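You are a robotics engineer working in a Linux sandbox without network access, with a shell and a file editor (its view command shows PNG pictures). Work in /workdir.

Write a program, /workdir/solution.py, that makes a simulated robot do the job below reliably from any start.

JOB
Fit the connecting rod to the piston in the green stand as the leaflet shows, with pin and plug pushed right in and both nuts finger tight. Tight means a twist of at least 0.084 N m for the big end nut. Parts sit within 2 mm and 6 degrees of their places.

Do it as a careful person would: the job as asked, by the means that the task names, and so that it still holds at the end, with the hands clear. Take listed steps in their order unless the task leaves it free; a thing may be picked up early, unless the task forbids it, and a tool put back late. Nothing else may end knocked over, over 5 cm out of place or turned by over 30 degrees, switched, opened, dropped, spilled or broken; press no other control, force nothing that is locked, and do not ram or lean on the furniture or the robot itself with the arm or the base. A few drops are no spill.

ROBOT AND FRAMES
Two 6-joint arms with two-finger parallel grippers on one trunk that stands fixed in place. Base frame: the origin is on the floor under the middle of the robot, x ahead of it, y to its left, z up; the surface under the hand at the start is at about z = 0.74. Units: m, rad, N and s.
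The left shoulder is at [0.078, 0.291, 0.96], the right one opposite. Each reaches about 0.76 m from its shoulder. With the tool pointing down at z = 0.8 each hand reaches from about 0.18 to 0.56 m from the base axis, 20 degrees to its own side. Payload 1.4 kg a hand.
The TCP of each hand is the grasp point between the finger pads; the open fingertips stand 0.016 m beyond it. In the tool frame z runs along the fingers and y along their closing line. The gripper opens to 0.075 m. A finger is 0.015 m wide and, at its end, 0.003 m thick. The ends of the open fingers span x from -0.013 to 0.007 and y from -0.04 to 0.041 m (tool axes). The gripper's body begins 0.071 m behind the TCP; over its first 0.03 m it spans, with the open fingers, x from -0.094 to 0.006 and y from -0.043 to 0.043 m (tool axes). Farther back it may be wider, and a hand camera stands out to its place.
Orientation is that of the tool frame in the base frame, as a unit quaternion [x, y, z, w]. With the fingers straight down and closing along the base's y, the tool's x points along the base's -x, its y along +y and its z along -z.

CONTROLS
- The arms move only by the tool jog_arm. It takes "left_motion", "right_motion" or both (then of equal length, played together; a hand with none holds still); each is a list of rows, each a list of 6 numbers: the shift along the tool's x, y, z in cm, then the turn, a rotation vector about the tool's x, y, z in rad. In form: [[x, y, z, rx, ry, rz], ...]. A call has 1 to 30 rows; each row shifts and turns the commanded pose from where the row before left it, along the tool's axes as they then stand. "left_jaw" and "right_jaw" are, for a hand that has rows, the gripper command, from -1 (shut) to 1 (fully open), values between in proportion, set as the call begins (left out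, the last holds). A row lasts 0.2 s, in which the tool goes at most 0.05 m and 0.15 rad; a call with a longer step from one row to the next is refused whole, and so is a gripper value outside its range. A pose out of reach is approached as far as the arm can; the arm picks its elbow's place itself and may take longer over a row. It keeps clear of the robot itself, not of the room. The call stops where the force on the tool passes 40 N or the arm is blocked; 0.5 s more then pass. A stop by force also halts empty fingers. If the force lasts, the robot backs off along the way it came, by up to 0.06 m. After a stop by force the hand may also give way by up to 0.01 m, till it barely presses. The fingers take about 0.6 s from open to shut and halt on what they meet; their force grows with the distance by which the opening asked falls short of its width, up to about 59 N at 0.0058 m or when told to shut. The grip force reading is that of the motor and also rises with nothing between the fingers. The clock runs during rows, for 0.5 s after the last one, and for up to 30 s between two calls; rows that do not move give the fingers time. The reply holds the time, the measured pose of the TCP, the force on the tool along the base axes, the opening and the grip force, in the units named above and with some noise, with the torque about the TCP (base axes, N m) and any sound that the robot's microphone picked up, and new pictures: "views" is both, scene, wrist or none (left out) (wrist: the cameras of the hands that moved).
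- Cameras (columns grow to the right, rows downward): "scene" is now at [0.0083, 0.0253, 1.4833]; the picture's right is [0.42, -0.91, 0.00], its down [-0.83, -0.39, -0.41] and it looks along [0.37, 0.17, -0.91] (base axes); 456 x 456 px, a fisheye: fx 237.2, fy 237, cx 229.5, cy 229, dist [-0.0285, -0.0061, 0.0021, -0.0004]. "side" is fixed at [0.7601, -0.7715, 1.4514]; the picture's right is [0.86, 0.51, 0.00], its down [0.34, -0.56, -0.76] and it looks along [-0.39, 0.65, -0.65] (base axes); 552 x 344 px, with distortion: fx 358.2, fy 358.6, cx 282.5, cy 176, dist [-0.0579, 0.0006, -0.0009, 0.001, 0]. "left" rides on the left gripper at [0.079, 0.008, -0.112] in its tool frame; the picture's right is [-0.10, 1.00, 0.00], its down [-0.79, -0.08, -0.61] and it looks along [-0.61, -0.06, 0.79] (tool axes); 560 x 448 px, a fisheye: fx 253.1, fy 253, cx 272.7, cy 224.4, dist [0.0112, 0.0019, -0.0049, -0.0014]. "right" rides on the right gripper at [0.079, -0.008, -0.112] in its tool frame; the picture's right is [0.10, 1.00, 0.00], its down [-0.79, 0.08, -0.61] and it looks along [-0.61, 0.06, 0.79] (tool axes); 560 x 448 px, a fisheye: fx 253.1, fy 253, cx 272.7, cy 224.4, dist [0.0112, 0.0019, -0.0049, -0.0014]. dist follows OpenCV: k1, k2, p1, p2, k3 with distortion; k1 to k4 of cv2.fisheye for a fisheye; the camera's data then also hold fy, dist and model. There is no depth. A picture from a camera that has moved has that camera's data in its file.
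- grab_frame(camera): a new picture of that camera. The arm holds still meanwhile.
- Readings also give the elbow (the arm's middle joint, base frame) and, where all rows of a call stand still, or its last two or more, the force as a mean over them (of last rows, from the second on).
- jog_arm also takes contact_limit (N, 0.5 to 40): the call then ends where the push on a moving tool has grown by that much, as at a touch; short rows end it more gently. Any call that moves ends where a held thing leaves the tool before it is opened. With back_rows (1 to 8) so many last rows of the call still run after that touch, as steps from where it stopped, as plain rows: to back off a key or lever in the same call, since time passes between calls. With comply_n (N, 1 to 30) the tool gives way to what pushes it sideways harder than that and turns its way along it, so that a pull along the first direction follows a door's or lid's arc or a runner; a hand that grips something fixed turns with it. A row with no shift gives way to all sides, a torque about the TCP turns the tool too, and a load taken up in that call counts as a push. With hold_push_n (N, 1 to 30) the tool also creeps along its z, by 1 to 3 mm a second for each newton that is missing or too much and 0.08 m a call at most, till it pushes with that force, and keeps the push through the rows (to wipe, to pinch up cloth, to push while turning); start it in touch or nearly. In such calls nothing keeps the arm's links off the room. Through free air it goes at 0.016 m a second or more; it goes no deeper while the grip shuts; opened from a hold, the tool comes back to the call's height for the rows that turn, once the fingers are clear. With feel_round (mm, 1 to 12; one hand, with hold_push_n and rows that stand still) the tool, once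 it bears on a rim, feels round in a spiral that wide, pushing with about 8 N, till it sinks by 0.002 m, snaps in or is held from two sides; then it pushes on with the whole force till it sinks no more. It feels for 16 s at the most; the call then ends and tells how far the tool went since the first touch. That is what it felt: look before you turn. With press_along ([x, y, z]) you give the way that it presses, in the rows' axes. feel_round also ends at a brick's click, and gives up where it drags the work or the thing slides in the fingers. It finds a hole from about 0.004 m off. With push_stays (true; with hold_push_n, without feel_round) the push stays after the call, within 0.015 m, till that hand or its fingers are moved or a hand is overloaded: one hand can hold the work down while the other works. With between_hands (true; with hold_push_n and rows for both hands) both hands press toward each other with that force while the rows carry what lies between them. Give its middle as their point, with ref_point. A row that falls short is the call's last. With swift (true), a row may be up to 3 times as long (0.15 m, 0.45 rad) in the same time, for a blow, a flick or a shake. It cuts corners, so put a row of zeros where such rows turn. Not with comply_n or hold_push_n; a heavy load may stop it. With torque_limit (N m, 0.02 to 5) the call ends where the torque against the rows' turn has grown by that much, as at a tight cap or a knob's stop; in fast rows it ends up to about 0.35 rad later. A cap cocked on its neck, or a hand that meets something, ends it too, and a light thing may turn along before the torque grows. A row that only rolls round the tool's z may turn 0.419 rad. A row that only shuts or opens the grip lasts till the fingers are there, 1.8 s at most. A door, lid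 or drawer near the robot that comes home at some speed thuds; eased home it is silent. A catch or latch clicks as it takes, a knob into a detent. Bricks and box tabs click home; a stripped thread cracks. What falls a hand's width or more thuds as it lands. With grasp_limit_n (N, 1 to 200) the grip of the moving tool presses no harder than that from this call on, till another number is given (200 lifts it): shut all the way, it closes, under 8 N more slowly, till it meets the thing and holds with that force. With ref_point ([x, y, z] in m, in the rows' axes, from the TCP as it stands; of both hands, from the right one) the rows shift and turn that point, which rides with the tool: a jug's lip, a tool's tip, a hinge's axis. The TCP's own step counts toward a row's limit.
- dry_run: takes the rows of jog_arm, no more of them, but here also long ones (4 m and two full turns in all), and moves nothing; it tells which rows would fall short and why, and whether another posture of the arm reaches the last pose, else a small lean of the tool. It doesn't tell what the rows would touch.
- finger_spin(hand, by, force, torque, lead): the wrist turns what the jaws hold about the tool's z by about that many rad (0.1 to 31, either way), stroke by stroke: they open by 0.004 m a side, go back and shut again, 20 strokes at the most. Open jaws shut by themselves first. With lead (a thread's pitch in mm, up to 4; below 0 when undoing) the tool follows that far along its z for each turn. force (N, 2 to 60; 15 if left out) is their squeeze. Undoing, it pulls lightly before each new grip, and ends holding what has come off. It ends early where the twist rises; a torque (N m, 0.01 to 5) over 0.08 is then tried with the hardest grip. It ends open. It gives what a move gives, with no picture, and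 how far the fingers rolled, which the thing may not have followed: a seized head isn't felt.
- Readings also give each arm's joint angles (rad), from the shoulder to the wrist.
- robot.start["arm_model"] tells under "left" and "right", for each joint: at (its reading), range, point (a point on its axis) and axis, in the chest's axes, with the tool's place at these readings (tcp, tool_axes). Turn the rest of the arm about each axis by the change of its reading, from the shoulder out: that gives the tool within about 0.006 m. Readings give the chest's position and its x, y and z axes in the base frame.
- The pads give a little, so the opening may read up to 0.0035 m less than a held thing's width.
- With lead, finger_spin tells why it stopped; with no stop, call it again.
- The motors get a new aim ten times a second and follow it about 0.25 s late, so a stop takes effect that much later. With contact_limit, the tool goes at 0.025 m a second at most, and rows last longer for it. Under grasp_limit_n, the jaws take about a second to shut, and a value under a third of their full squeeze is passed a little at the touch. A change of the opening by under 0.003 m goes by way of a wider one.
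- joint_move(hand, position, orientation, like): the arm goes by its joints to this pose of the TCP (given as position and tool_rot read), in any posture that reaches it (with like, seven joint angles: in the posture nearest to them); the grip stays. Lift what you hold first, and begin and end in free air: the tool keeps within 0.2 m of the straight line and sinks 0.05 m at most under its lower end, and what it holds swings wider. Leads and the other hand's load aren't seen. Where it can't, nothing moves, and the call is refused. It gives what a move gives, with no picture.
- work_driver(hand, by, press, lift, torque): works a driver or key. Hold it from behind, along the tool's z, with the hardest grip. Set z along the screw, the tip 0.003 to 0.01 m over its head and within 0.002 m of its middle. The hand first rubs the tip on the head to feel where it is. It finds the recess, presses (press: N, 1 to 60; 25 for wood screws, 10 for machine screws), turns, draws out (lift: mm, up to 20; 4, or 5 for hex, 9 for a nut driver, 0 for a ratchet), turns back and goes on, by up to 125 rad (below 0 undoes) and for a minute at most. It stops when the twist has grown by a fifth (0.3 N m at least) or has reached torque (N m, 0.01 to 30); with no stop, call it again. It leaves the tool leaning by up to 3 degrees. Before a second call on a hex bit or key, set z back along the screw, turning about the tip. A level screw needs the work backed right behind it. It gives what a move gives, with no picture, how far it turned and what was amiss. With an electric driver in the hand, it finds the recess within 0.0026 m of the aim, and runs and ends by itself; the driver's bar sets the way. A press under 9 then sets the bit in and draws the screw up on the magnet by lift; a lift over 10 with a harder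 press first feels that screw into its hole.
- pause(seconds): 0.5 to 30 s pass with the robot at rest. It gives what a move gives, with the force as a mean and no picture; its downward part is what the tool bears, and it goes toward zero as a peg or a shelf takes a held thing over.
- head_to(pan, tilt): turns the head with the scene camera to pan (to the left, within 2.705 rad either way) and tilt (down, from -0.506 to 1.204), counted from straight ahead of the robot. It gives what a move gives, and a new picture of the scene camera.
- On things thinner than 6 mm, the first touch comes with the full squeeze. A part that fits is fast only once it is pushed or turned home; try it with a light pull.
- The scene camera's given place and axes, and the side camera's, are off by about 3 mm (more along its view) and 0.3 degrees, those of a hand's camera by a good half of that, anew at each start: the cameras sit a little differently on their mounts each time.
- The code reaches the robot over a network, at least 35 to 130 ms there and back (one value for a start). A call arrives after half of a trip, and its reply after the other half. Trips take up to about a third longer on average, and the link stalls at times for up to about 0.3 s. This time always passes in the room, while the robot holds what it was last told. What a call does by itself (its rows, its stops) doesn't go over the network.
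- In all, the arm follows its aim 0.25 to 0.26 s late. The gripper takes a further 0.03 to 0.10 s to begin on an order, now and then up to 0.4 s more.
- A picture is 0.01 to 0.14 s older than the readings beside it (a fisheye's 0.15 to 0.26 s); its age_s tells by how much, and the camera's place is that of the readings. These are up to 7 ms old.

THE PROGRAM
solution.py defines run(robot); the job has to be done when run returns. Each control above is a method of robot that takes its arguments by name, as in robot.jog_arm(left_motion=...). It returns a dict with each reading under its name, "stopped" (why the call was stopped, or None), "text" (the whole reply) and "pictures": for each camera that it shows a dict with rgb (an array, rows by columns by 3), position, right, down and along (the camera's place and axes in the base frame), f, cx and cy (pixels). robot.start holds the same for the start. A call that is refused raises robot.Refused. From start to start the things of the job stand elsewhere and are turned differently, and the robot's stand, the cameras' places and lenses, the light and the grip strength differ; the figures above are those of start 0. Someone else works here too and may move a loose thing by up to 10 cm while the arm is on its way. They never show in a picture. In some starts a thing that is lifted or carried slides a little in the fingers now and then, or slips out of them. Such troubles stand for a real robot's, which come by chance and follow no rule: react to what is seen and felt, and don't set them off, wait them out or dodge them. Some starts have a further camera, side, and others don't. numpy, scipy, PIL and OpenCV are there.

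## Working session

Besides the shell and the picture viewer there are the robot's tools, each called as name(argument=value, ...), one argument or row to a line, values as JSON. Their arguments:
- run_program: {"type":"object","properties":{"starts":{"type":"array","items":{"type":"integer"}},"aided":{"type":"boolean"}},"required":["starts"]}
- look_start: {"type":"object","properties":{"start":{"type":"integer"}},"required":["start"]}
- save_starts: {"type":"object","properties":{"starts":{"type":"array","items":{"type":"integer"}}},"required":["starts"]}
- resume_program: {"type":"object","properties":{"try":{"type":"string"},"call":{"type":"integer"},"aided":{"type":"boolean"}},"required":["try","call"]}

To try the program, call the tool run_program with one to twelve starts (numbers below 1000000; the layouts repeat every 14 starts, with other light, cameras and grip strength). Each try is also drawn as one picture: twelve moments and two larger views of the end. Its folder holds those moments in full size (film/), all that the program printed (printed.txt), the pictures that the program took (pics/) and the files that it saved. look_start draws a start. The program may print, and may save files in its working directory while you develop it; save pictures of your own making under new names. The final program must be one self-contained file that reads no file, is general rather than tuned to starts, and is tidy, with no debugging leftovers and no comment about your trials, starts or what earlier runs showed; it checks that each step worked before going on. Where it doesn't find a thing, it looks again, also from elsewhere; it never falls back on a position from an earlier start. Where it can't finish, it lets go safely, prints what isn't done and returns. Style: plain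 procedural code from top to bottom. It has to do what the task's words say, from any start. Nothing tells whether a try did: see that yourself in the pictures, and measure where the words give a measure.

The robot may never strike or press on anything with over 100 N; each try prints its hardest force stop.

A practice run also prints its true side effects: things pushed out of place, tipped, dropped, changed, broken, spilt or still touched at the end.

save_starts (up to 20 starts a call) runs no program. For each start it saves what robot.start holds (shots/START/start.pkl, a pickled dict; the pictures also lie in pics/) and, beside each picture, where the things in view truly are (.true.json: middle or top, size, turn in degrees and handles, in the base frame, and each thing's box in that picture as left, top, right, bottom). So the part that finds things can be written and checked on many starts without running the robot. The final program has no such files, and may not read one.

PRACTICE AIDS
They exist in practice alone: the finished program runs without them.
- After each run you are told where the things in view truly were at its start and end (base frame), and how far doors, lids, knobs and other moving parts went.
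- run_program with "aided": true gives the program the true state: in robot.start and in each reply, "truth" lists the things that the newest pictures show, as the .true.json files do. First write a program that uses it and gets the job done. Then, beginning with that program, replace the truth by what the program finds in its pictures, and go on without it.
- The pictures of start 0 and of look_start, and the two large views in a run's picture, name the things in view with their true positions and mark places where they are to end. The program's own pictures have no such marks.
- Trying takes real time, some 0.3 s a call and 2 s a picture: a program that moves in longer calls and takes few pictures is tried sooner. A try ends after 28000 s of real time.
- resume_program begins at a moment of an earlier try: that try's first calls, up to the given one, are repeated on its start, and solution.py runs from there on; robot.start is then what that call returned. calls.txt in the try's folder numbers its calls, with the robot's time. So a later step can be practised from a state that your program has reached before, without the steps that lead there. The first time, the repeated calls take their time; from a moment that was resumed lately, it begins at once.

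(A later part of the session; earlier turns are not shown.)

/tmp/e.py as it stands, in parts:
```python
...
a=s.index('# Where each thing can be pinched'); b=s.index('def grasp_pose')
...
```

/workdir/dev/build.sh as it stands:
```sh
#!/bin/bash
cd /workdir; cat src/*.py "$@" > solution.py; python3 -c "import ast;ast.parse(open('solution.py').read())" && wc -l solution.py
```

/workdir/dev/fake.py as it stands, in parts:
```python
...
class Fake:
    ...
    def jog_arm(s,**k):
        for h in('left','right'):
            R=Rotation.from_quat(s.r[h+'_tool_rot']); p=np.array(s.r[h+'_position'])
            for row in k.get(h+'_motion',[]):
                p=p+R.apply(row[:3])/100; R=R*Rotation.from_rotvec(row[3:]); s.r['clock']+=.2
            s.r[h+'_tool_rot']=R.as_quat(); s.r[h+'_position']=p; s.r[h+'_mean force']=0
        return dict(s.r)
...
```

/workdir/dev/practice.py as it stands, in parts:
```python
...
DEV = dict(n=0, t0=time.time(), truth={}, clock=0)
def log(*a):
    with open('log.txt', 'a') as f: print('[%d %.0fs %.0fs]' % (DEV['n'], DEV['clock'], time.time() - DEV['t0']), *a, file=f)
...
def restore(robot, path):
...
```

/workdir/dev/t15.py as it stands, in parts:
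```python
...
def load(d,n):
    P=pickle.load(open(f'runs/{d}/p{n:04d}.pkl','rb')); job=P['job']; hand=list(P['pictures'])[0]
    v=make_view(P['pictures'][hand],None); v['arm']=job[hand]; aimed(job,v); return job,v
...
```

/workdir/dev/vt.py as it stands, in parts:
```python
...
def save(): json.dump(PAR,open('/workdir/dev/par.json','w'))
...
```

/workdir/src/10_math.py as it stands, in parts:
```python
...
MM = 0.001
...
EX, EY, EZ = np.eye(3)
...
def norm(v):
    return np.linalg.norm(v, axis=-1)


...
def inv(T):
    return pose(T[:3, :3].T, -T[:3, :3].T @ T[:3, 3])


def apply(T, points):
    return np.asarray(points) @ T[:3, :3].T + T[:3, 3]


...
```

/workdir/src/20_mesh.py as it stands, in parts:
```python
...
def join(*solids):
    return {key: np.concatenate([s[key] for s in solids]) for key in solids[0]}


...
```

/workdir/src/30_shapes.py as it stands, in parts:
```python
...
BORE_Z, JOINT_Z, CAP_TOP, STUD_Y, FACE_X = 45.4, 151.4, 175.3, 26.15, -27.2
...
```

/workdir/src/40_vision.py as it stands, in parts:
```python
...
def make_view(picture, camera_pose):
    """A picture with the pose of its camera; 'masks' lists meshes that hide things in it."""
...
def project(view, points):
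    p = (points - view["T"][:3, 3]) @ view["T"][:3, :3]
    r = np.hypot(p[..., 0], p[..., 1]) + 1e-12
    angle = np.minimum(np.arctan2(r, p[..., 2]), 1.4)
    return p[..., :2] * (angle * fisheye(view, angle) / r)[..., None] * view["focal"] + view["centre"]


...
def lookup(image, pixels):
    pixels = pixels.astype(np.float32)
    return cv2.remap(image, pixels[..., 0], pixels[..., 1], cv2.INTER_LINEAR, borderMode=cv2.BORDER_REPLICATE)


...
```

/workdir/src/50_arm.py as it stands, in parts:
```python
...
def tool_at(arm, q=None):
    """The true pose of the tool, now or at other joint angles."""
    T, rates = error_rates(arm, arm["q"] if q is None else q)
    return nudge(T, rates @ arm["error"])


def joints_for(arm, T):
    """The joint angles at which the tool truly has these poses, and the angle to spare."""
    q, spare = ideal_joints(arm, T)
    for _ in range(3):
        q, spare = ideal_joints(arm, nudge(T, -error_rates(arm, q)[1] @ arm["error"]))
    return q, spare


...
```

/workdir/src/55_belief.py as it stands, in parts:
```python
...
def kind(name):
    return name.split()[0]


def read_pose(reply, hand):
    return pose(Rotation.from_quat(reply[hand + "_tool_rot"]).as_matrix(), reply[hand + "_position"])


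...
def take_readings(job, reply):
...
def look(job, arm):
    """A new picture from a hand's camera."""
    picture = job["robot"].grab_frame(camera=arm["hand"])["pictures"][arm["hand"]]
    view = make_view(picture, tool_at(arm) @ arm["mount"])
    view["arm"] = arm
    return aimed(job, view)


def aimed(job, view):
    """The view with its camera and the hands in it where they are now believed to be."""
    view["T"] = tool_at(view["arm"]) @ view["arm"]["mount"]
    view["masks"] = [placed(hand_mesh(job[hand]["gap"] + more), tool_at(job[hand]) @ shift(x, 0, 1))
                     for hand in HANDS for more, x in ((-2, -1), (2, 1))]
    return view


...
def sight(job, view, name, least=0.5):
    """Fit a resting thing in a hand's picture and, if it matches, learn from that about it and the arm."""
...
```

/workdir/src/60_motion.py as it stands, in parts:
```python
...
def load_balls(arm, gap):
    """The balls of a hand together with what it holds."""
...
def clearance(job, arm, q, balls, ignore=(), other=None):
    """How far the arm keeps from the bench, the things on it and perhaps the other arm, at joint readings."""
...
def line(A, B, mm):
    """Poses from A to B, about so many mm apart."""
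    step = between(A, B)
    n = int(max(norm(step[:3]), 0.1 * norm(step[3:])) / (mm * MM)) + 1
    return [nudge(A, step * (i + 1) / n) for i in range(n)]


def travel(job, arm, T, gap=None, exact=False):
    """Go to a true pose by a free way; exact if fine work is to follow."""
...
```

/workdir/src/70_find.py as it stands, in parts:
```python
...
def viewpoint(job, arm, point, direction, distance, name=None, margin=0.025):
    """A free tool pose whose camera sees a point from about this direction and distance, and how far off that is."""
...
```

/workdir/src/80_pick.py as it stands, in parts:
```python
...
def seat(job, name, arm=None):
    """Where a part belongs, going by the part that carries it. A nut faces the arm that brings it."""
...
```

```bash
cd /workdir; sed -n '299,308p' runs/030_start12/calls.txt | cut -c1-200; awk '$1>=296 && $1<=306' runs/030_start12/trace.txt | cut -c1-130; awk '$1>=356 && $1<=365' runs/030_start12/trace.txt | cut -c1-130;  awk '$1>=379 && $1<=387' runs/030_start17/trace.txt | cut -c1-130; cat dev/lib.py | head -40
cat > dev/x7.py <<'E'
@guarded
def run(robot):
    job = restore(robot, '030_start12/ck_280.pkl')
    job['right']['command'] = read_pose(robot.start, 'right')
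    take_readings(job, robot.start)
    L = job['left']
    mouth = apply(seat(job, "pin"), EX * (FACE_X - 4) * MM)
    T, c = viewpoint(job, L, mouth, job['at']['stand'][:3, :3] @ np.array([0.45, -1, -0.3]), 0.15, margin=0.012)
    log(c)
    q = joints_for(L, T)[0]
    log('room', clearance(job, L, q[None], load_balls(L, 75), (), job['right']))
    travel(job, L, T, gap=75)
    def see(tag):
        look(job, L); log(tag, [(t['name'], t['centre'], t['yaw'], t['tilt']) for t in DEV['truth'] if 'pin' in t['name']])
    see('before')
    job['robot'].jog_arm(right_motion=[[0]*6]*5, right_jaw=-0.25)
    see('after')
    job['robot'].pause(seconds=2)
    see('later')
E
dev/build.sh dev/practice.py dev/x7.py
```

```text
299 527.4 s jog_arm
300 528.8 s jog_arm
301 530.2 s jog_arm
302 531.8 s jog_arm
303 532.7 s jog_arm
304 534.5 s jog_arm
305 536.3 s jog_arm
306 536.3 s grab_frame
307 539.9 s jog_arm
308 539.9 s grab_frame
296 j2 r tip -47.2 -2.5 42.7 | dq 0 3 1 19 3 2 | e -0 23 -3 4 -3 -2 | g 14.3 28 | F -1 -2 0
297 j2 r tip -44.4 -1.1 44.3 | dq -2 0 -1 -14 -4 -2 | e 1 -2 -2 -12 -11 2 | g 14.3 27 | F 1 1 0
298 j6 r tip -38.1 -1.6 46.2 | dq -10 8 -19 1 -3 -8 | e -6 25 -25 -3 -1 -7 | g 14.3 27 | F -4 -2 1
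299 j5 r tip -36.8 -0.3 45.0 | dq -0 8 -10 1 1 -0 | e -8 20 -22 -17 3 -6 | g 14.3 28 | F -4 -2 1
300 j4 r tip -36.7 -0.2 45.0 | dq -0 0 -2 2 -0 -0 | e -7 10 -16 -21 6 -4 | g 14.3 27 | F -3 -1 -0
301 j4 r tip -36.3 -0.8 45.0 | dq -2 -0 0 -1 -1 -1 | e -12 5 -24 -40 25 -3 | g 14.3 28 | F -3 -1 -1
302 j5 r tip -33.3 -0.9 44.5 | dq -5 8 -11 -1 1 1 | e -10 14 -25 -25 10 -10 | g 14.3 27 | F -4 -2 -0
303 j2 r tip -33.8 -0.3 44.3 | dq 1 0 -2 4 -1 1 | e -1 -2 -1 -3 1 -1 | g 14.3 28 | F -2 -1 -0
304 j6 r tip -33.3 -1.1 44.5 | dq 0 -0 -0 -0 0 -2 | e -0 -1 -2 0 0 2 | g 28.5 0 | F -1 -1 -0
305 j6 r tip -46.1 -0.8 49.5 | dq 19 -43 61 -19 15 15 | e 1 3 -1 -3 -1 2 | g 28.5 0 | F -0 0 0
356 j2 r tip -44.9 -1.0 44.4 | dq 0 0 -0 6 1 2 | e -0 -2 -2 13 -1 -1 | g 14.3 26 | F 0 -0 0
357 j6 r tip -37.2 -0.6 45.1 | dq -8 16 -27 1 -2 -6 | e -7 20 -20 2 1 -7 | g 14.3 26 | F -3 -2 1
358 j5 r tip -34.6 -0.1 45.1 | dq -3 8 -15 7 0 -1 | e -8 14 -15 -23 2 -7 | g 14.3 26 | F -3 -2 -0
359 j5 r tip -33.0 -0.2 45.2 | dq -4 3 -4 -1 -1 -0 | e -12 13 -26 -32 12 -9 | g 14.3 26 | F -4 -2 0
360 j4 r tip -33.1 -0.3 45.1 | dq -1 0 -1 2 -0 -0 | e -11 3 -17 -37 14 -5 | g 14.3 26 | F -4 -2 -0
361 j14 r tip -32.8 -0.4 45.8 | dq -1 -1 -1 1 1 -0 | e -21 -8 -31 -75 38 -4 | g 14.3 27 | F -5 -1 -2
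362 j2 r tip -33.3 -0.0 45.2 | dq 0 1 -1 2 -1 -0 | e -0 -3 -1 -2 1 0 | g 14.3 26 | F 0 0 -1
363 j6 r tip -33.0 -0.2 45.2 | dq 1 0 -1 0 0 0 | e -0 -2 -1 -0 -0 -0 | g 28.5 0 | F -1 -1 -0
364 j6 r tip -45.7 0.1 47.5 | dq 17 -38 63 -23 10 19 | e 1 -3 0 -1 2 -2 | g 28.5 0 | F -0 -1 -1
379 j2 r tip -44.5 0.1 43.2 | dq 3 -3 -1 -3 7 -0 | e -2 -32 -2 -19 -6 0 | g 14.4 28 | F 1 1 -1
380 j6 r tip -38.4 -1.0 45.5 | dq -12 1 -8 -5 -1 -15 | e -8 19 -24 -14 -0 -8 | g 14.4 28 | F -4 1 1
381 j5 r tip -34.4 0.7 45.0 | dq -6 10 -14 -2 -5 -6 | e -8 18 -15 -23 8 -10 | g 14.4 29 | F -3 0 1
382 j5 r tip -34.0 0.3 45.0 | dq -1 -0 -0 -0 -0 -3 | e -15 9 -18 -36 20 -11 | g 14.4 28 | F -2 1 -1
383 j14 r tip -33.1 0.0 45.4 | dq -2 0 -1 -1 3 -0 | e -22 -4 -24 -64 49 -10 | g 14.4 28 | F -5 3 -0
384 j2 r tip -34.2 0.6 44.9 | dq 1 0 -0 2 -2 1 | e -0 -2 -2 -2 2 -1 | g 14.4 28 | F -1 0 -2
385 j6 r tip -33.8 0.3 45.0 | dq -1 -0 -0 -0 -0 -0 | e 0 -1 -2 0 0 0 | g 28.4 0 | F -1 -0 -0
386 j6 r tip -50.1 4.1 49.0 | dq 40 -30 33 9 18 34 | e -5 3 -3 -1 -3 1 | g 28.4 0 | F -1 -1 -0
import pickle,glob,json,os,sys,time
for f in sorted(glob.glob('/workdir/src/*.py')): exec(compile(open(f).read(),f,'exec'))
np.set_printoptions(precision=1,suppress=True,linewidth=220)
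_s=open('/workdir/dev/vt.py').read(); exec(_s[_s.index('def draw'):_s.index('def bundle')])
2080 solution.py
```

resume_program(
  try="030_start12",
  call=303,
  aided=true,
)

```text
start 12: the program ran to its end; ended at 542 s after 6 calls; force stops 0; side effects: cr plug is still touched; picture: runs/031_start12/film.png
truly, at the start (base frame, m): connecting rod middle [0.551, 0.184, 0.749], turned -114.0 degrees; gudgeon pin middle [0.533, -0.217, 0.758], turned -107.0 degrees; pin plug middle [0.521, -0.261, 0.758], turned -107.0 degrees; bearing shell middle [0.415, -0.068, 0.75], turned -116.0 degrees; rod cap middle [0.404, 0.123, 0.752], turned 48.0 degrees; big end nut middle [0.56, -0.156, 0.746], turned 80.0 degrees; big end nut middle [0.598, -0.167, 0.746], turned 117.0 degrees; pin block middle [0.519, -0.265, 0.747], turned -107.0 degrees; engine piston middle [0.57, 0.0, 0.781], turned -90.0 degrees; leaflet middle [0.767, -0.306, 0.873], turned -83.0 degrees
truly, at the end (base frame, m): connecting rod middle [0.57, 0.0, 0.852], turned 90.0 degrees; gudgeon pin middle [0.57, 0.0, 0.786], turned -88.0 degrees; pin plug middle [0.546, 0.0, 0.786], turned -92.0 degrees; bearing shell middle [0.415, -0.068, 0.75], turned -116.0 degrees; rod cap middle [0.404, 0.123, 0.752], turned 48.0 degrees; big end nut middle [0.56, -0.156, 0.746], turned 80.0 degrees; big end nut middle [0.598, -0.167, 0.746], turned 117.0 degrees; engine piston middle [0.57, 0.0, 0.781], turned -89.0 degrees; pin block middle [0.52, -0.262, 0.747], turned -107.0 degrees; leaflet middle [0.767, -0.306, 0.873], turned -83.0 degrees
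```

```bash
cd /workdir; cat runs/031_start12/log.txt | cut -c1-200; ls runs/031_start12/*.pkl; N=$(ls runs/031_start12/p0*.pkl | sed 's/.*p0//;s/.pkl//'); python3 dev/pv.py 031_start12 $N names=piston zoom=piston m=15 raw=1 size=600x520 cols=3 >/dev/null
```

```text
[280 0s 473s] 0.6229109707992079
[280 0s 473s] room [-0.1]
[281 537s 478s] NOTE jog_arm stopped in row 19 (left hand): the arm was blocked (arm near the other arm); the commanded pose is now the measured one left hand out of reach, approached as far as the ar
[283 539s 481s] NOTE jog_arm None left hand out of reach, approached as far as the arm can: row 4 (row 4: the arm would meet the other arm; short by 0.028 m and 0.105 rad)
[285 541s 484s] NOTE jog_arm None left hand out of reach, approached as far as the arm can: row 1 (row 1: the arm would meet the other arm; short by 0.014 m and 0.035 rad)
[286 542s 486s] Traceback (most recent call last):
  File "solution.py", line 2051, in run
    try: f(robot)
         ~^^^^^^^
  File "solution.py", line 2073, in run
    travel(job, L, T, gap=75)
    ~~~~~~^^^^^^^^^^^^^^^^^^^
  File "solution.py", line 1077, in travel
    raise Unfinished("the %s arm was stopped on its way" % arm["hand"])
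<run_path>.Unfinished: the left arm was stopped on its way
ls: cannot access 'runs/031_start12/*.pkl': No such file or directory
ls: cannot access 'runs/031_start12/p0*.pkl': No such file or directory
Traceback (most recent call last):
  File "/workdir/dev/pv.py", line 26, in <module>
    sheet(ims,int(o.get('cols',2)))
    ~~~~~^^^^^^^^^^^^^^^^^^^^^^^^^^
  File "<string>", line 18, in sheet
ValueError: max() iterable argument is empty
```

View /workdir/v/a.png

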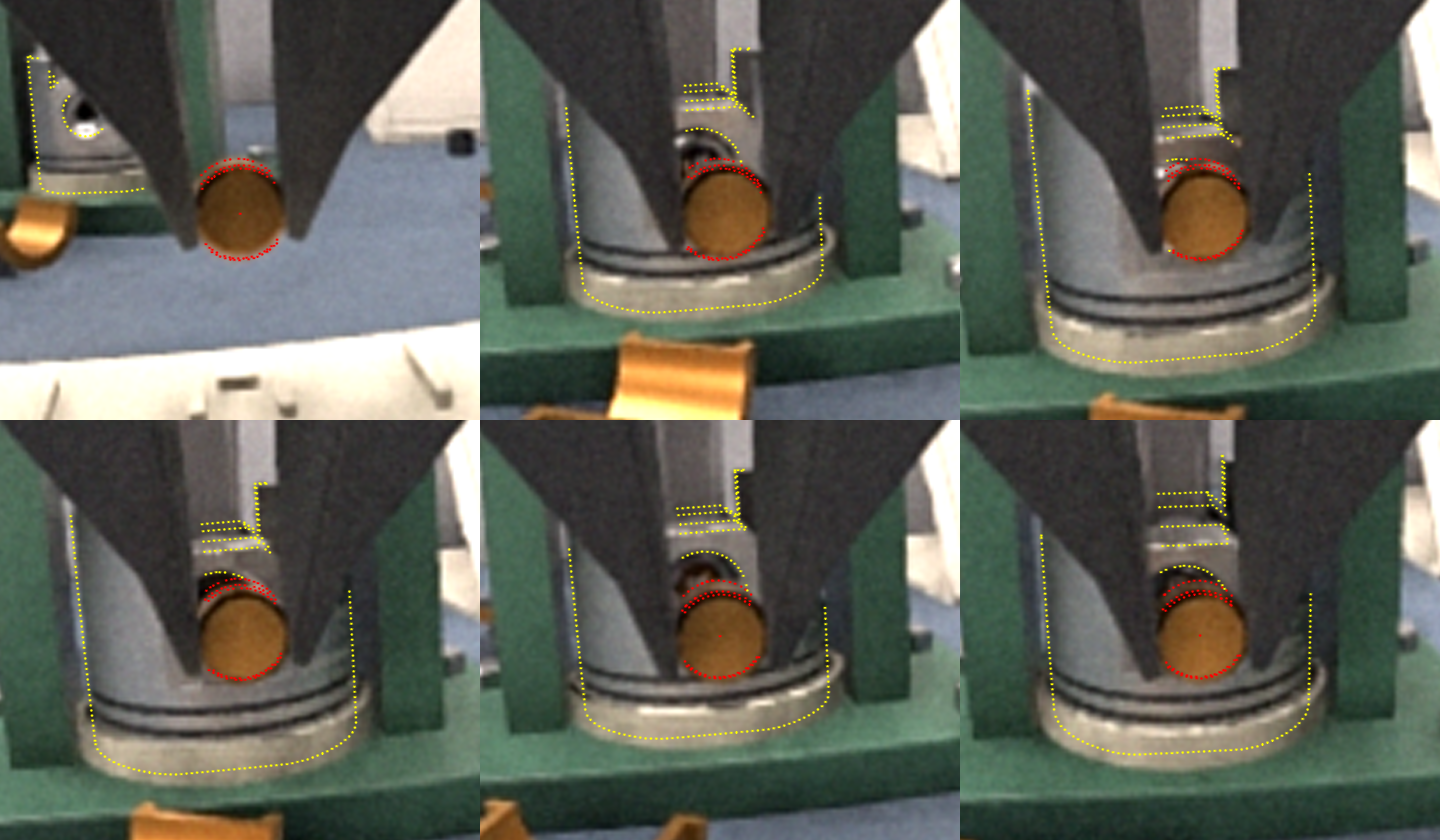

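```bash
cd /workdir; cat > dev/x7.py <<'E'
@guarded
def run(robot):
    job = restore(robot, '030_start12/ck_280.pkl')
    job['right']['command'] = read_pose(robot.start, 'right')
    take_readings(job, robot.start)
    L = job['right']
    def see(tag):
        look(job, L); log(tag, [(t['name'], t['centre'], t['yaw'], t['tilt']) for t in DEV['truth'] if 'pin' in t['name']])
    see('before')
    for g in (16, 18, 28):
        r = job['robot'].jog_arm(right_motion=[[0]*6]*1, right_jaw=g / 37.5 - 1)
        see('after %s %s' % (g, r['right_finger_gap']))
    job['robot'].pause(seconds=2)
    see('later')
E
dev/build.sh dev/practice.py dev/x7.py
```

```text
2075 solution.py
```

resume_program(
  try="030_start12",
  call=303,
  aided=true,
)

```text
start 12: the program ran to its end; ended at 539 s after 9 calls; force stops 0; side effects: none; picture: runs/032_start12/film.png
truly, at the start (base frame, m): connecting rod middle [0.551, 0.184, 0.749], turned -114.0 degrees; gudgeon pin middle [0.533, -0.217, 0.758], turned -107.0 degrees; pin plug middle [0.521, -0.261, 0.758], turned -107.0 degrees; bearing shell middle [0.415, -0.068, 0.75], turned -116.0 degrees; rod cap middle [0.404, 0.123, 0.752], turned 48.0 degrees; big end nut middle [0.56, -0.156, 0.746], turned 80.0 degrees; big end nut middle [0.598, -0.167, 0.746], turned 117.0 degrees; pin block middle [0.519, -0.265, 0.747], turned -107.0 degrees; engine piston middle [0.57, 0.0, 0.781], turned -90.0 degrees; leaflet middle [0.767, -0.306, 0.873], turned -83.0 degrees
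truly, at the end (base frame, m): connecting rod middle [0.571, 0.0, 0.852], turned 90.0 degrees; gudgeon pin middle [0.571, 0.0, 0.786], turned -89.0 degrees; pin plug middle [0.415, 0.025, 0.747], turned 118.0 degrees; bearing shell middle [0.415, -0.068, 0.75], turned -116.0 degrees; rod cap middle [0.404, 0.123, 0.752], turned 48.0 degrees; big end nut middle [0.56, -0.156, 0.746], turned 80.0 degrees; big end nut middle [0.598, -0.167, 0.746], turned 117.0 degrees; engine piston middle [0.57, 0.0, 0.781], turned -89.0 degrees; pin block middle [0.52, -0.262, 0.747], turned -107.0 degrees; leaflet middle [0.767, -0.306, 0.873], turned -83.0 degrees
```

```bash
cd /workdir; cat runs/032_start12/log.txt | cut -c1-200; python3 -c "
import pickle,glob
P=pickle.load(open(sorted(glob.glob('runs/032_start12/p0*.pkl'))[0],'rb'))
for t in P['truth']:
    if 'pin' in t['name'] or 'piston' in t['name']: print(t)
"
```

```text
[281 0s 2s] before [('pin plug', [0.546, -0.001, 0.786], -92.0, 94), ('pin block', [0.52, -0.262, 0.747], -107.0, 0)]
[283 534s 5s] after 16 0.0164 [('gudgeon pin', [0.571, 0.0, 0.786], -89.0, 90), ('pin block', [0.52, -0.262, 0.747], -107.0, 0)]
[285 536s 8s] after 18 0.0174 [('gudgeon pin', [0.571, 0.0, 0.786], -89.0, 90), ('pin plug', [0.414, 0.022, 0.748], 105.0, 81), ('pin block', [0.52, -0.262, 0.747], -107.0, 0)]
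[287 536s 10s] after 28 0.0276 [('gudgeon pin', [0.571, 0.0, 0.786], -89.0, 90), ('pin plug', [0.415, 0.025, 0.747], 118.0, 73), ('pin block', [0.52, -0.262, 0.747], -107.0, 0)]
[289 539s 13s] later [('gudgeon pin', [0.571, 0.0, 0.786], -89.0, 90), ('pin plug', [0.415, 0.025, 0.747], 118.0, 73), ('pin block', [0.52, -0.262, 0.747], -107.0, 0)]
{'name': 'pin plug', 'centre': [0.546, -0.001, 0.786], 'size': [0.016, 0.016, 0.02], 'yaw': -92.0, 'tilt': 94, 'foot_top_z': [0.776, 0.796]}
{'name': 'engine piston', 'centre': [0.57, 0.0, 0.781], 'size': [0.06, 0.06, 0.054], 'yaw': -89.0, 'tilt': 0, 'foot_top_z': [0.754, 0.808]}
{'name': 'pin block', 'centre': [0.52, -0.262, 0.747], 'size': [0.146, 0.056, 0.014], 'yaw': -107.0, 'tilt': 0, 'foot_top_z': [0.74, 0.754]}
```

```bash
cd /workdir; cat > /tmp/t2.py <<'E'
exec(open('/workdir/dev/lib.py').read())
log=lambda *a:None
ims=[]
for d,n in [('030_start18',301),('030_start18',320),('030_start12',263),('030_start12',265)]:
    P=pickle.load(open(f'runs/{d}/p{n:04d}.pkl','rb')); job=P['job']
    hand=list(P['pictures'])[0]; v=make_view(P['pictures'][hand],None); v['arm']=job[hand]; aimed(job,v)
    print(sight(job,v,'block')); aimed(job,v)
    B=job['at']['block']; print(apply(inv(B),v['T'][:3,3])*1e3)
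    X,Y=np.meshgrid(np.arange(-30,30,.1),np.arange(-20,28,.1))
    im=lookup(v['image'],project(v,apply(B,np.stack([X,Y,0*X+12.4],-1)*MM)))
    im=np.clip((im-im.mean())*2+170,0,255).astype(np.uint8).copy()
    for x in range(-25,30,5): cv2.line(im,(300+10*x,0),(300+10*x,15 if x else 40),(255,0,0))
    ims.append(im)
from PIL import Image
Image.fromarray(np.vstack([np.hstack(ims[:2]),np.hstack(ims[2:])])).save('v/a.png')
E
python3 /tmp/t2.py
```

```text
True
[ 66.1 206.6 226.1]
True
[ 71.7 172.7 233.1]
True
[ -6.6 -11.8 219.6]
True
[-112.2   -2.4  150.5]
```

View /workdir/v/a.png

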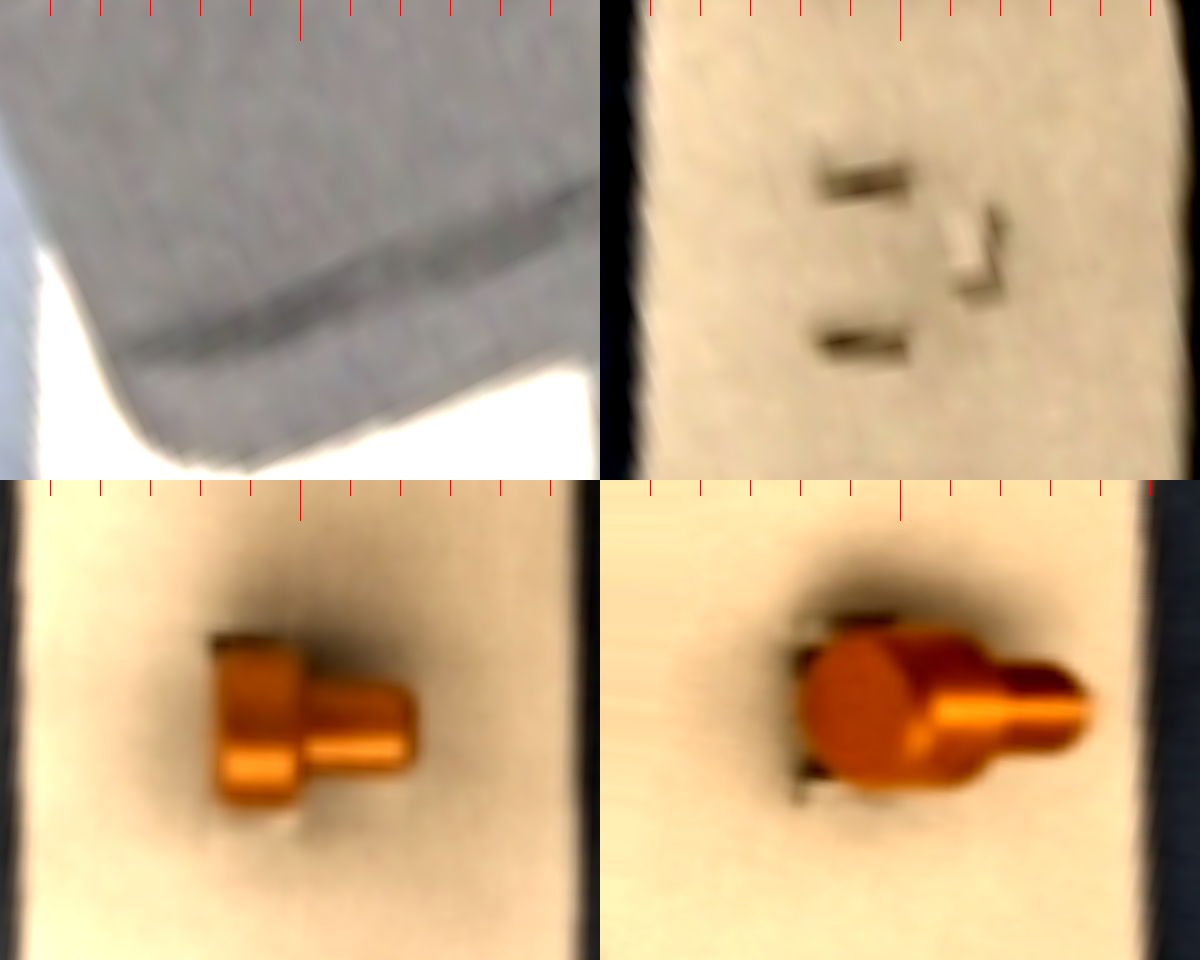

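```bash
cd /workdir; cat > dev/slides.py <<'E'
exec(open('/workdir/dev/lib.py').read())
W=dict(rod='conn',pin='gud',plug='plug',shell='shell',cap='cap',nut='nut')
for d in sys.argv[1:]:
    last=None; out=''
    for f in sorted(glob.glob(f'runs/{d}/p0*.pkl')):
        P=pickle.load(open(f,'rb')); job=P['job']; hand=list(P['pictures'])[0]
        if hand=='scene' or not job[hand]['holds'] or not P['truth']: last=None; continue
        arm=job[hand]; name=arm['holds']
        T=tool_at(arm); ts=[t for t in P['truth'] if W[kind(name)] in t['name']]
        if not ts: continue
        t=min(ts,key=lambda t:norm(t['centre']-T[:3,3]))
        p=apply(inv(T),np.array(t['centre']))*1e3
        lean=np.degrees(np.arccos(-T[2,2]))
        if name!=last: out+='\n  %s:'%name
        out+=' | %s %s t%d'%(f[-7:-4],' '.join('%.0f'%x for x in p),t['tilt']); last=name
    print(d,out[:1500])
E
python3 dev/slides.py 026_start0 026_start2 026_start4 026_start5 028_start3 028_start7 028_start1 030_start12 | cut -c1-170
```

```text
026_start0 
  rod: | 081 -25 5 4 t90 | 084 -21 -8 10 t4 | 086 -20 -7 11 t1
  pin: | 116 -10 -7 23 t90
  plug: | 147 -11 -8 22 t90 | 150 -12 -10 24 t92 | 152 -11 -6 23 t92
026_start2 
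  rod: | 080 -19 -2 6 t90 | 084 -16 0 7 t0 | 086 -16 1 6 t2
  pin: | 182 -11 -1 24 t90 | 185 -9 1 24 t89 | 187 -10 1 23 t89
  plug: | 224 -9 -2 21 t90 | 227 -8 0 20 t92 | 229 -8 2 19 t91
026_start4 
  rod: | 066 -24 6 4 t90 | 070 -13 -7 -0 t0 | 072 -14 -7 1 t1 | 093 -14 -6 1 t1 | 102 -15 -6 1 t3 | 119 -15 -5 2 t0
  rod: | 139 -17 -7 1 t0 | 142 -17 -7 3 t2 | 144 -17 -7 2 t1 | 156 -18 -6 4 t4 | 172 -19 -7 1 t5
  pin: | 202 -5 -5 17 t90 | 205 -4 -6 17 t88 | 207 -6 -6 17 t89
  plug: | 255 -4 -5 15 t91 | 258 -3 -6 14 t91 | 260 -4 -6 15 t91
  shell: | 313 -8 -7 30 t1 | 317 2 -7 21 t1 | 319 2 -7 20 t1
026_start5 
  rod: | 086 -17 -0 6 t89 | 090 -20 -5 6 t0 | 092 -19 -3 6 t2
028_start3 
028_start7 
  rod: | 082 -14 12 9 t90 | 086 -16 -5 1 t0 | 088 -17 -4 1 t2
  pin: | 123 -7 -6 19 t90 | 126 -5 -5 20 t90 | 128 -6 -6 18 t91
028_start1 
  rod: | 085 -19 5 7 t90 | 089 -15 -1 2 t2 | 091 -15 -0 1 t2
  pin: | 140 -4 2 17 t90 | 143 -4 0 17 t89 | 145 -4 1 16 t88
  plug: | 190 -5 -0 16 t91 | 193 -5 -1 16 t90 | 195 -4 1 14 t90
  shell: | 244 -0 -11 24 t10 | 247 2 -3 19 t11 | 249 1 -1 20 t11
  cap: | 285 -2 7 7 t0 | 288 2 1 4 t1 | 290 -1 0 5 t0
  nut 1: | 315 8 -3 7 t0 | 318 9 -3 9 t1 | 320 9 -5 9 t2
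  nut 1: | 394 8 3 8 t1 | 397 10 3 8 t1 | 399 10 4 8 t1 | 405 10 2 7 t1 | 419 9 5 8 t1 | 433 10 2 8 t0 | 447 10 3 8 t1 | 461 9 3 7 t2 | 475 9 3 8 t0 | 489 9 5 7 t1
  nut 1: | 511 8 -2 8 t1 | 514 10 -4 9 t2 | 516 9 -3 9 t1 | 530 9 -4 9 t1 | 544 10 -4 9 t3 | 551 10 -3 9 t6 | 556 9 -4 9 t6 | 570 10 -3 10 t5 | 584 9 -3 9 t3 | 598 9 -2 9
  nut 1: | 665 6 6 10 t1 | 668 10 4 9 t1 | 670 9 3 8 t1 | 684 10 3 9 t1 | 698 9 4 8 t1 | 712 10 4 8 t1 | 726 10 3 9 t1 | 740 9 2 9 t1 | 754 10 3 8 t1 | 768 9 3 8 t1
  nut 1: | 796 8 0 9 t1 | 799 8 4 9 t1 | 801 9 4 9 t0 | 815 9 2 9 t0 | 829 8 3 9 t0 | 843 9 3 9 t1 | 849 8 3 9 t3 | 863 8 3 9 t2 | 877 9 5 8 t3 | 891 9 1 9 t4
  nut 1: | 980 6 6 8 t0 | 983 9 3 7 t1 | 985 9 3 7 t0 | 992 9 4 7 t0
030_start12 
  rod: | 081 -19 -0 5 t90 | 085 -16 1 6 t2 | 087 -16 2 5 t2
  rod: | 140 -17 -0 7 t6 | 143 -17 0 6 t2 | 145 -17 1 6 t1 | 153 -16 0 6 t1 | 163 -18 -1 7 t2
  pin: | 213 -6 1 20 t90 | 216 -7 2 20 t89 | 218 -8 0 21 t89
  plug: | 280 -5 0 18 t91 | 283 -7 1 19 t92 | 285 -8 -1 20 t93
  plug: | 345 -9 -1 21 t73 | 348 -7 2 19 t93 | 350 -8 0 20 t93
  shell: | 393 -2 1 26 t0 | 396 -2 1 25 t0 | 398 -2 -0 26 t0
  cap: | 420 1 0 9 t0 | 423 2 -0 8 t0 | 425 2 1 8 t1
  nut 1: | 454 3 -2 11 t1 | 457 3 -0 13 t1 | 459 4 0 13 t1
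  nut 2: | 547 6 1 10 t0 | 550 5 -1 12 t1 | 552 6 1 11 t2
```

```bash
cd /workdir; grep -B1 "slid?" runs/02[6-9]*/log.txt runs/030*/log.txt | grep -v "^--" | paste - - | sed -E 's#runs/([0-9]+_start[0-9]+)/log.txt-\[([0-9]+) [^]]*\] +fit (\[[^]]*\]).*slid\? ([0-9.]{4})[0-9]* ([0-9.]{4})[0-9]*#\1 \2 \3 \4 \5#' | cut -c1-110 | awk '$5-$4>0.1' ; grep -c "slid?" runs/02[6-9]*/log.txt runs/030*/log.txt | tr '\n' ' '; grep -B2 "SLIPPED" runs/02[6-9]*/log.txt | grep NOTE | cut -c1-200
```

```text
030_start17 188 ['plug'] 0.45 0.66 [ -3.9   3.7  -2.6 245.9 237.9 -10.5]
030_start17 437 ['plug'] 0.53 0.70 [ -0.9   0.4   1.5 -59.7 -92.7 -25.1]
030_start18 355 ['plug'] 0.61 0.72 [  7.2   6.4  -0.8 107.6 -53.  -11.7]
runs/026_start0/log.txt:0 runs/026_start2/log.txt:0 runs/026_start4/log.txt:0 runs/026_start5/log.txt:0 runs/028_start1/log.txt:1 runs/028_start3/log.txt:0 runs/028_start6/log.txt:0 runs/028_start7/log.txt:1 runs/029_start1/log.txt:0 runs/029_start10/log.txt:0 runs/029_start3/log.txt:0 runs/029_start8/log.txt:0 runs/030_start12/log.txt:1 runs/030_start17/log.txt:4 runs/030_start18/log.txt:2 runs/030_start21/log.txt:1 runs/026_start0/log.txt-[117 278s 296s] NOTE jog_arm stopped in row 10 (right hand): the held thing left the tool; the commanded pose is now the measured one stopped in row 10 (right hand): the held t
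runs/026_start4/log.txt-[364 664s 816s] NOTE jog_arm stopped in row 11 (left hand): the held thing left the tool; the commanded pose is now the measured one stopped in row 11 (left hand): the held thi
runs/026_start5/log.txt-[66 149s 164s] NOTE jog_arm stopped in row 22 (left hand): the held thing left the tool; the commanded pose is now the measured one heard: thud | stopped in row 22 (left hand):
runs/028_start3/log.txt-[63 131s 202s] NOTE jog_arm stopped in row 12 (right hand): the held thing left the tool; the commanded pose is now the measured one stopped in row 12 (right hand): the held th
runs/028_start3/log.txt-[81 175s 260s] NOTE jog_arm stopped in row 19 (right hand): the held thing left the tool; the commanded pose is now the measured one stopped in row 19 (right hand): the held th
runs/029_start3/log.txt-[117 242s 333s] NOTE jog_arm stopped in row 11 (right hand): the held thing left the tool; the commanded pose is now the measured one stopped in row 11 (right hand): the held t
runs/029_start3/log.txt-[151 320s 429s] NOTE jog_arm stopped in row 11 (right hand): the held thing left the tool; the commanded pose is now the measured one stopped in row 11 (right hand): the held t
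runs/029_start8/log.txt-[347 824s 953s] NOTE jog_arm stopped in row 11 (left hand): the held thing left the tool; the commanded pose is now the measured one stopped in row 11 (left hand): the held thi
```

```bash
cd /workdir; sed -n '/CHECKPOINT cal/,/pindone/p' runs/030_start12/log.txt | grep -v "fit \['\(stand\|piston\|block\)\|mount\|trim True\|  back\|survey\|recognise\|CHECK" | cut -d' ' -f1,4- | cut -c1-110 | awk '{printf "%s%s", $0, (/  work/ ? " ;" : "\n")}' | sed 's/\[[0-9]*   work//g' | head -70; grep -A1 "NOTE" runs/030_start17/log.txt | cut -c1-300 | head; awk '$1>=318 && $1<=329' runs/030_start17/trace.txt | cut -c1-130; grep NOTE runs/030_start18/log.txt | cut -c1-250 | head -5
```

```text
[55   fit ['rod'] 0.80 [-0.1 -0.  -0.1  0.5  5.  -1.5]
[55 plan rod left 1.8 [-0.3  0.9  0.1  0.3] []
[58   fit ['rod'] 0.75 [-1.2  0.8  0.3 -1.9 -0.4  2.5]
[62   shut 18.0 [ 0.  -1.3 -1.1]
[63 grasp rod left 18.0 [-0.   0.   1.1  0.   0.   0. ]
[73   fit ['rod'] 0.85 [ 0.1 -0.1 -1.1  3.4  4.5  0.7]
[73 plan rod right 0.4 None 0.4019299750602092
[76   fit ['rod'] 0.68 [-0.9  1.  -0.8  3.5  2.   1.2]
[79   shut 18.0 [-0.6 -0.4 -1.1]
[80 grasp rod right 18.0 [0.6 0.  1.1 0.  0.  0. ]
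[81   fit ['rod'] 0.73 [ 0.2 -0.1 -1.3 25.1  1.2  2. ]
[85   fit ['rod'] 0.65 [-0.8 -0.2 -0.2  1.2  9.9 -9.9]
[87   fit ['rod'] 0.63 [ -0.    0.2   0.    2.6   2.  -13.7]
[87 near [ 1.4  1.7 36.9] [ 0.8 -0.3 -0.6] lag [  2.6 -19.5 -22.8 -44.7  15.2   0.1]
[89 enter 0 0 [ 0.4  0.9 24.9]
 0.5 0 [0.7 1.5 2.6] ; 1.5 0 [-0.5  3.7  2.1] ; 2.5 0 [-0.3  3.7  1.8] ; 2 1 [-1.4 -8.4 -7.9] ;[100 enter 0 0 [ 0.6 -0.2 14.7]
 1 0 [0.7 0.1 2.9] ; 2.5 0 [0.7 0.2 3. ] ; 4 1 [ 0.7 -1.9  2.5] ; 6 1.5 [ 0.3 -4.9  0.9] ; 6 1.5 [ 0.3 -4.7  0.3] ; 1 0 [ 0.9 -4.8  8.4] ; 2.5 0 [ 0.7 -4.   7.9] ; 4 1 [ 0.4 -4.3  8. ] ; 6 1.5 [-0.5 -3.6  7.6] ;[114   fit ['rod'] 0.25 [-1.8 -1.7  4.9 86.7 -6.4 27. ]
[114   fit ['rod'] 0.76 [ -3.2 -12.3  10.3 -74.7  28.5 -15.5]
[114 in_work rod True [ -0.1 -10.8   9.8] [-4.   1.7 -0.8] [([0.571, -0.007, 0.863], 89.0, 4)]
[117   fit ['rod'] 0.65 [-5.1 -0.6  0.1 -2.7 -3.6 -8.8]
[127   trim False 9 [-2.5  4.8 -0.9]
[137   trim False 9 [-0.9  4.5  0.8]
[138   shut 18.0 [-2.3  0.4  1.2]
[139 grasp rod right 18.0 [ 2.3  0.  -1.2  0.   0.   0. ]
[140   fit ['rod'] 0.54 [ -0.8  -0.2   1.8  -1.4  39.7 -79.5]
[143   fit ['rod'] 0.64 [ -0.8  -0.7   1.8 -20.4   6.   39.4]
[145   fit ['rod'] 0.54 [-0.   0.1 -0.  -0.6  4.  -5.9]
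[145 near [-1.6 -1.6 33.3] [-0.4  0.9 -0.3] lag [  0.9 -17.  -18.5 -80.4  10.7  -0.4]
[147 enter 0 0 [ 0.8  0.3 26.9]
 0.5 0 [1.9 2.5 5.1] ; 1.5 0 [2.4 1.5 5.1] ; 2.5 0 [2.2 1.8 4.9] ; 2 1 [ 2.7 -0.7  4.6] ;[153   fit ['rod'] 0.56 [ -0.2   0.6  -1.7  17.8   2.3 -10.4]
[157 enter 2 0 [ 1.6  0.3 25.5]
 0.5 0 [0.5 1.4 3.3] ; 1.5 0 [0.6 2.  3.3] ; 2.5 0 [0.6 1.8 3.2] ; 2 1 [0.4 0.3 3.2] ;[163   fit ['rod'] 0.57 [-0.3  0.  -0.   0.3  3.1  0. ]
[165 enter -2 0 [-1.9 -0.  24.4]
 0.5 0 [0.8 0.2 2.1] ; 1.5 0 [-3.1 -3.  -8.6] ;[170 enter 0 0 [-0.5 -0.5 12.4]
 1 0 [-0.7  0.2  1.5] ; 2.5 0 [-0.2 -0.7 -0.7] ; 1 0 [ 0.1 -0.6  7.1] ; 2.5 0 [ 0.3 -0.4  6.9] ; 4 1 [ 0.5 -0.7  6.6] ; 6 1.5 [ 0.5 -0.5  6.5] ;[181   fit ['rod'] 0.81 [-2.3  0.  -1.2  2.8  4.9 -3.8]
[181 in_work rod True [-0.5  0.2 -1.4] [ 0.2  0.3 -0.2] [([0.57, 0.0, 0.852], 90.0, 0)]
[184   fit ['pin'] 0.78 [-0.5 -2.6  2.2  0.   0.1 -2.1]
[184 plan pin right 0.6 None 0.6389742275032748
[186   fit ['pin'] 0.85 [ 0.9  0.9  0.7  1.1 -0.8  1.5]
[189   fit ['pin'] 0.31 [ 0.1  0.2 -0.3 -0.1 -0.2 -0.2]
[189   fit ['pin'] 0.54 [-1.1  2.3  0.3  0.1 -0.4  2.4]
[191   fit ['pin'] 0.71 [-0.5 -2.7  1.7 -0.6  0.   2.6]
[191 plan pin right 1.3 None 1.340380214537334
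[193   fit ['pin'] 0.29 [ 1.2  0.9 -0.7  1.6 -0.2  0.5]
[193   fit ['pin'] 0.84 [-2.9  3.9 -0.3  2.2  4.1  1.2]
[196   fit ['pin'] 0.51 [-0.4  0.3  0.8 -0.3 -3.   1. ]
[196   fit ['pin'] 0.58 [-0.  -0.   1.6  0.2  1.   2. ]
[201   shut 18.3 [-0.3 -0.3 -0.4]
[204   shut 18.3 [-0.5 -0.4 -0.4]
[211   shut 14.9 [-1.2  1.4 -1.6]
[212 grasp pin right 14.9 [1.2 0.  1.6 0.  0.  0. ]
[213   fit ['pin'] 0.66 [  0.    0.1   0.9  -7.3 -18.7 -18.7]
[216   fit ['pin'] 0.60 [ -0.1  -0.   -0.3   1.1  -2.6 -14.2]
[218   fit ['pin'] 0.58 [ 0.1 -0.1  0.4 -0.9 16.4 16.5]
[218 near [-52.1   1.7   0. ] [-0.1  1.1  0.9] lag [-0.9 -6.6 -0.5 -6.3  0.5 -0.7]
[224 enter 0 0 [-45.7   1.2   0.9]
 0.5 0 [-1.  -0.5  0.8] ; 0.5 0 [-0.9 -0.3  0.9] ; 1.5 0 [ 2.3 -1.7  2.5] ; 1 0 [-8.7 -0.9  0.2] ; 1 0 [-3.7 -0.1  0. ] ; 1 0 [-1.9  0.6 -0.1] ; 1 0 [-1.7  0.5 -0.1] ; 2.5 0 [ 1.  -0.8  0. ] ;[237   fit ['pin'] 0.59 [ 0.7 -0.2 -0.3  0.6 -6.4  5.2]
[237   fit ['pin'] 0.58 [ 0.7 -0.2 -0.4  0.1 -0.6  2.6]
[237 in_work pin True [-22.    0.6  -0.2] [ 0.  -0.4  0.2] [([0.548, -0.001, 0.786], -88.0, 90)]
 0.5 0 [1.3 1.7 3.8] ;[323 541s 699s] NOTE jog_arm stopped in row 7 (right hand): the force on the tool passed its limit at 44 N (the readings are from after the stop); the commanded pose is now the measured one stopped in row 7 (right hand): the force on the tool passed its limit at 44 N (the readings are from after the
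[330 554s 714s]   fit ['block'] 0.61 [23.9 11.4  2.2 -0.   0.  97.3]
318 j8 r tip -49.5 2.0 43.6 | dq 49 -15 15 31 72 94 | e -4 -0 -2 -10 -5 1 | g 14.4 30 | F -0 0 0
320 j7 r tip -67.7 3.3 45.0 | dq 49 -22 23 43 38 61 | e -6 1 -1 -8 -8 0 | g 14.4 30 | F -0 -0 -0
321 j12 r tip -62.2 -154.6 41.4 | dq -238 -157 415 -220 4 44 | e -8 8 -2 2 21 15 | g 14.4 30 | F -1 2 6
322 j0 r tip -62.3 -154.2 41.4 | dq 0 -0 0 -0 -0 -0 | e -8 8 -2 3 21 15 | g 14.4 31 | F -2 2 6
323 j11 r tip -58.6 -142.3 43.4 | dq 0 3 -3 -57 -46 -75 | e -8 133 -14 -62 66 89 | g 14.4 30 | F -1 -0 8
324 j0 r tip -59.5 -143.8 39.9 | dq 0 13 -1 -3 1 1 | e -1 2 -1 2 3 3 | g 14.4 30 | F -1 0 4
325 j5 r tip -59.3 -141.5 39.5 | dq 1 4 0 -15 -9 -14 | e -1 42 -3 14 9 13 | g 14.4 30 | F -4 1 15
326 j2 r tip -59.1 -141.2 39.8 | dq 0 -2 -0 1 -3 -3 | e -0 -0 -2 -1 3 3 | g 14.4 30 | F -1 -1 3
327 j6 r tip -58.9 -141.1 39.7 | dq 0 1 -1 0 0 0 | e -0 -2 -2 -0 -0 -0 | g 28.4 0 | F -1 -0 2
328 j7 r tip -57.9 -139.0 72.6 | dq 1 -174 0 161 0 -0 | e -1 3 -4 2 -1 -1 | g 28.4 0 | F -1 -1 0
329 j26 r tip -31.2 -160.2 82.5 | dq -538 541 -1451 1986 -996 -303 | e 2 -9 -1 -1 -3 1 | g 74.9 0 | F 1 -0 -0
[454 973s 1135s] NOTE jog_arm None left hand out of reach, approached as far as the arm can: row 1 (row 1: the arm would meet the robot's body; short by 0.009 m and 0.017 rad)
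[456 975s 1137s] NOTE jog_arm None left hand out of reach, approached as far as the arm can: row 1 (row 1: the arm would meet the robot's body; short by 0.004 m and 0.0 rad)
[595 1411s 1607s] NOTE jog_arm None left hand out of reach, approached as far as the arm can: row 2 (row 2: the arm would meet the robot's body; short by 0.012 m and 0.017 rad)
[597 1413s 1609s] NOTE jog_arm None left hand out of reach, approached as far as the arm can: row 1 (row 1: the arm would meet the robot's body; short by 0.007 m and 0.035 rad)
[599 1414s 1611s] NOTE jog_arm None left hand out of reach, approached as far as the arm can: row 1 (row 1: the arm would meet the robot's body; short by 0.013 m and 0.017 rad)
```

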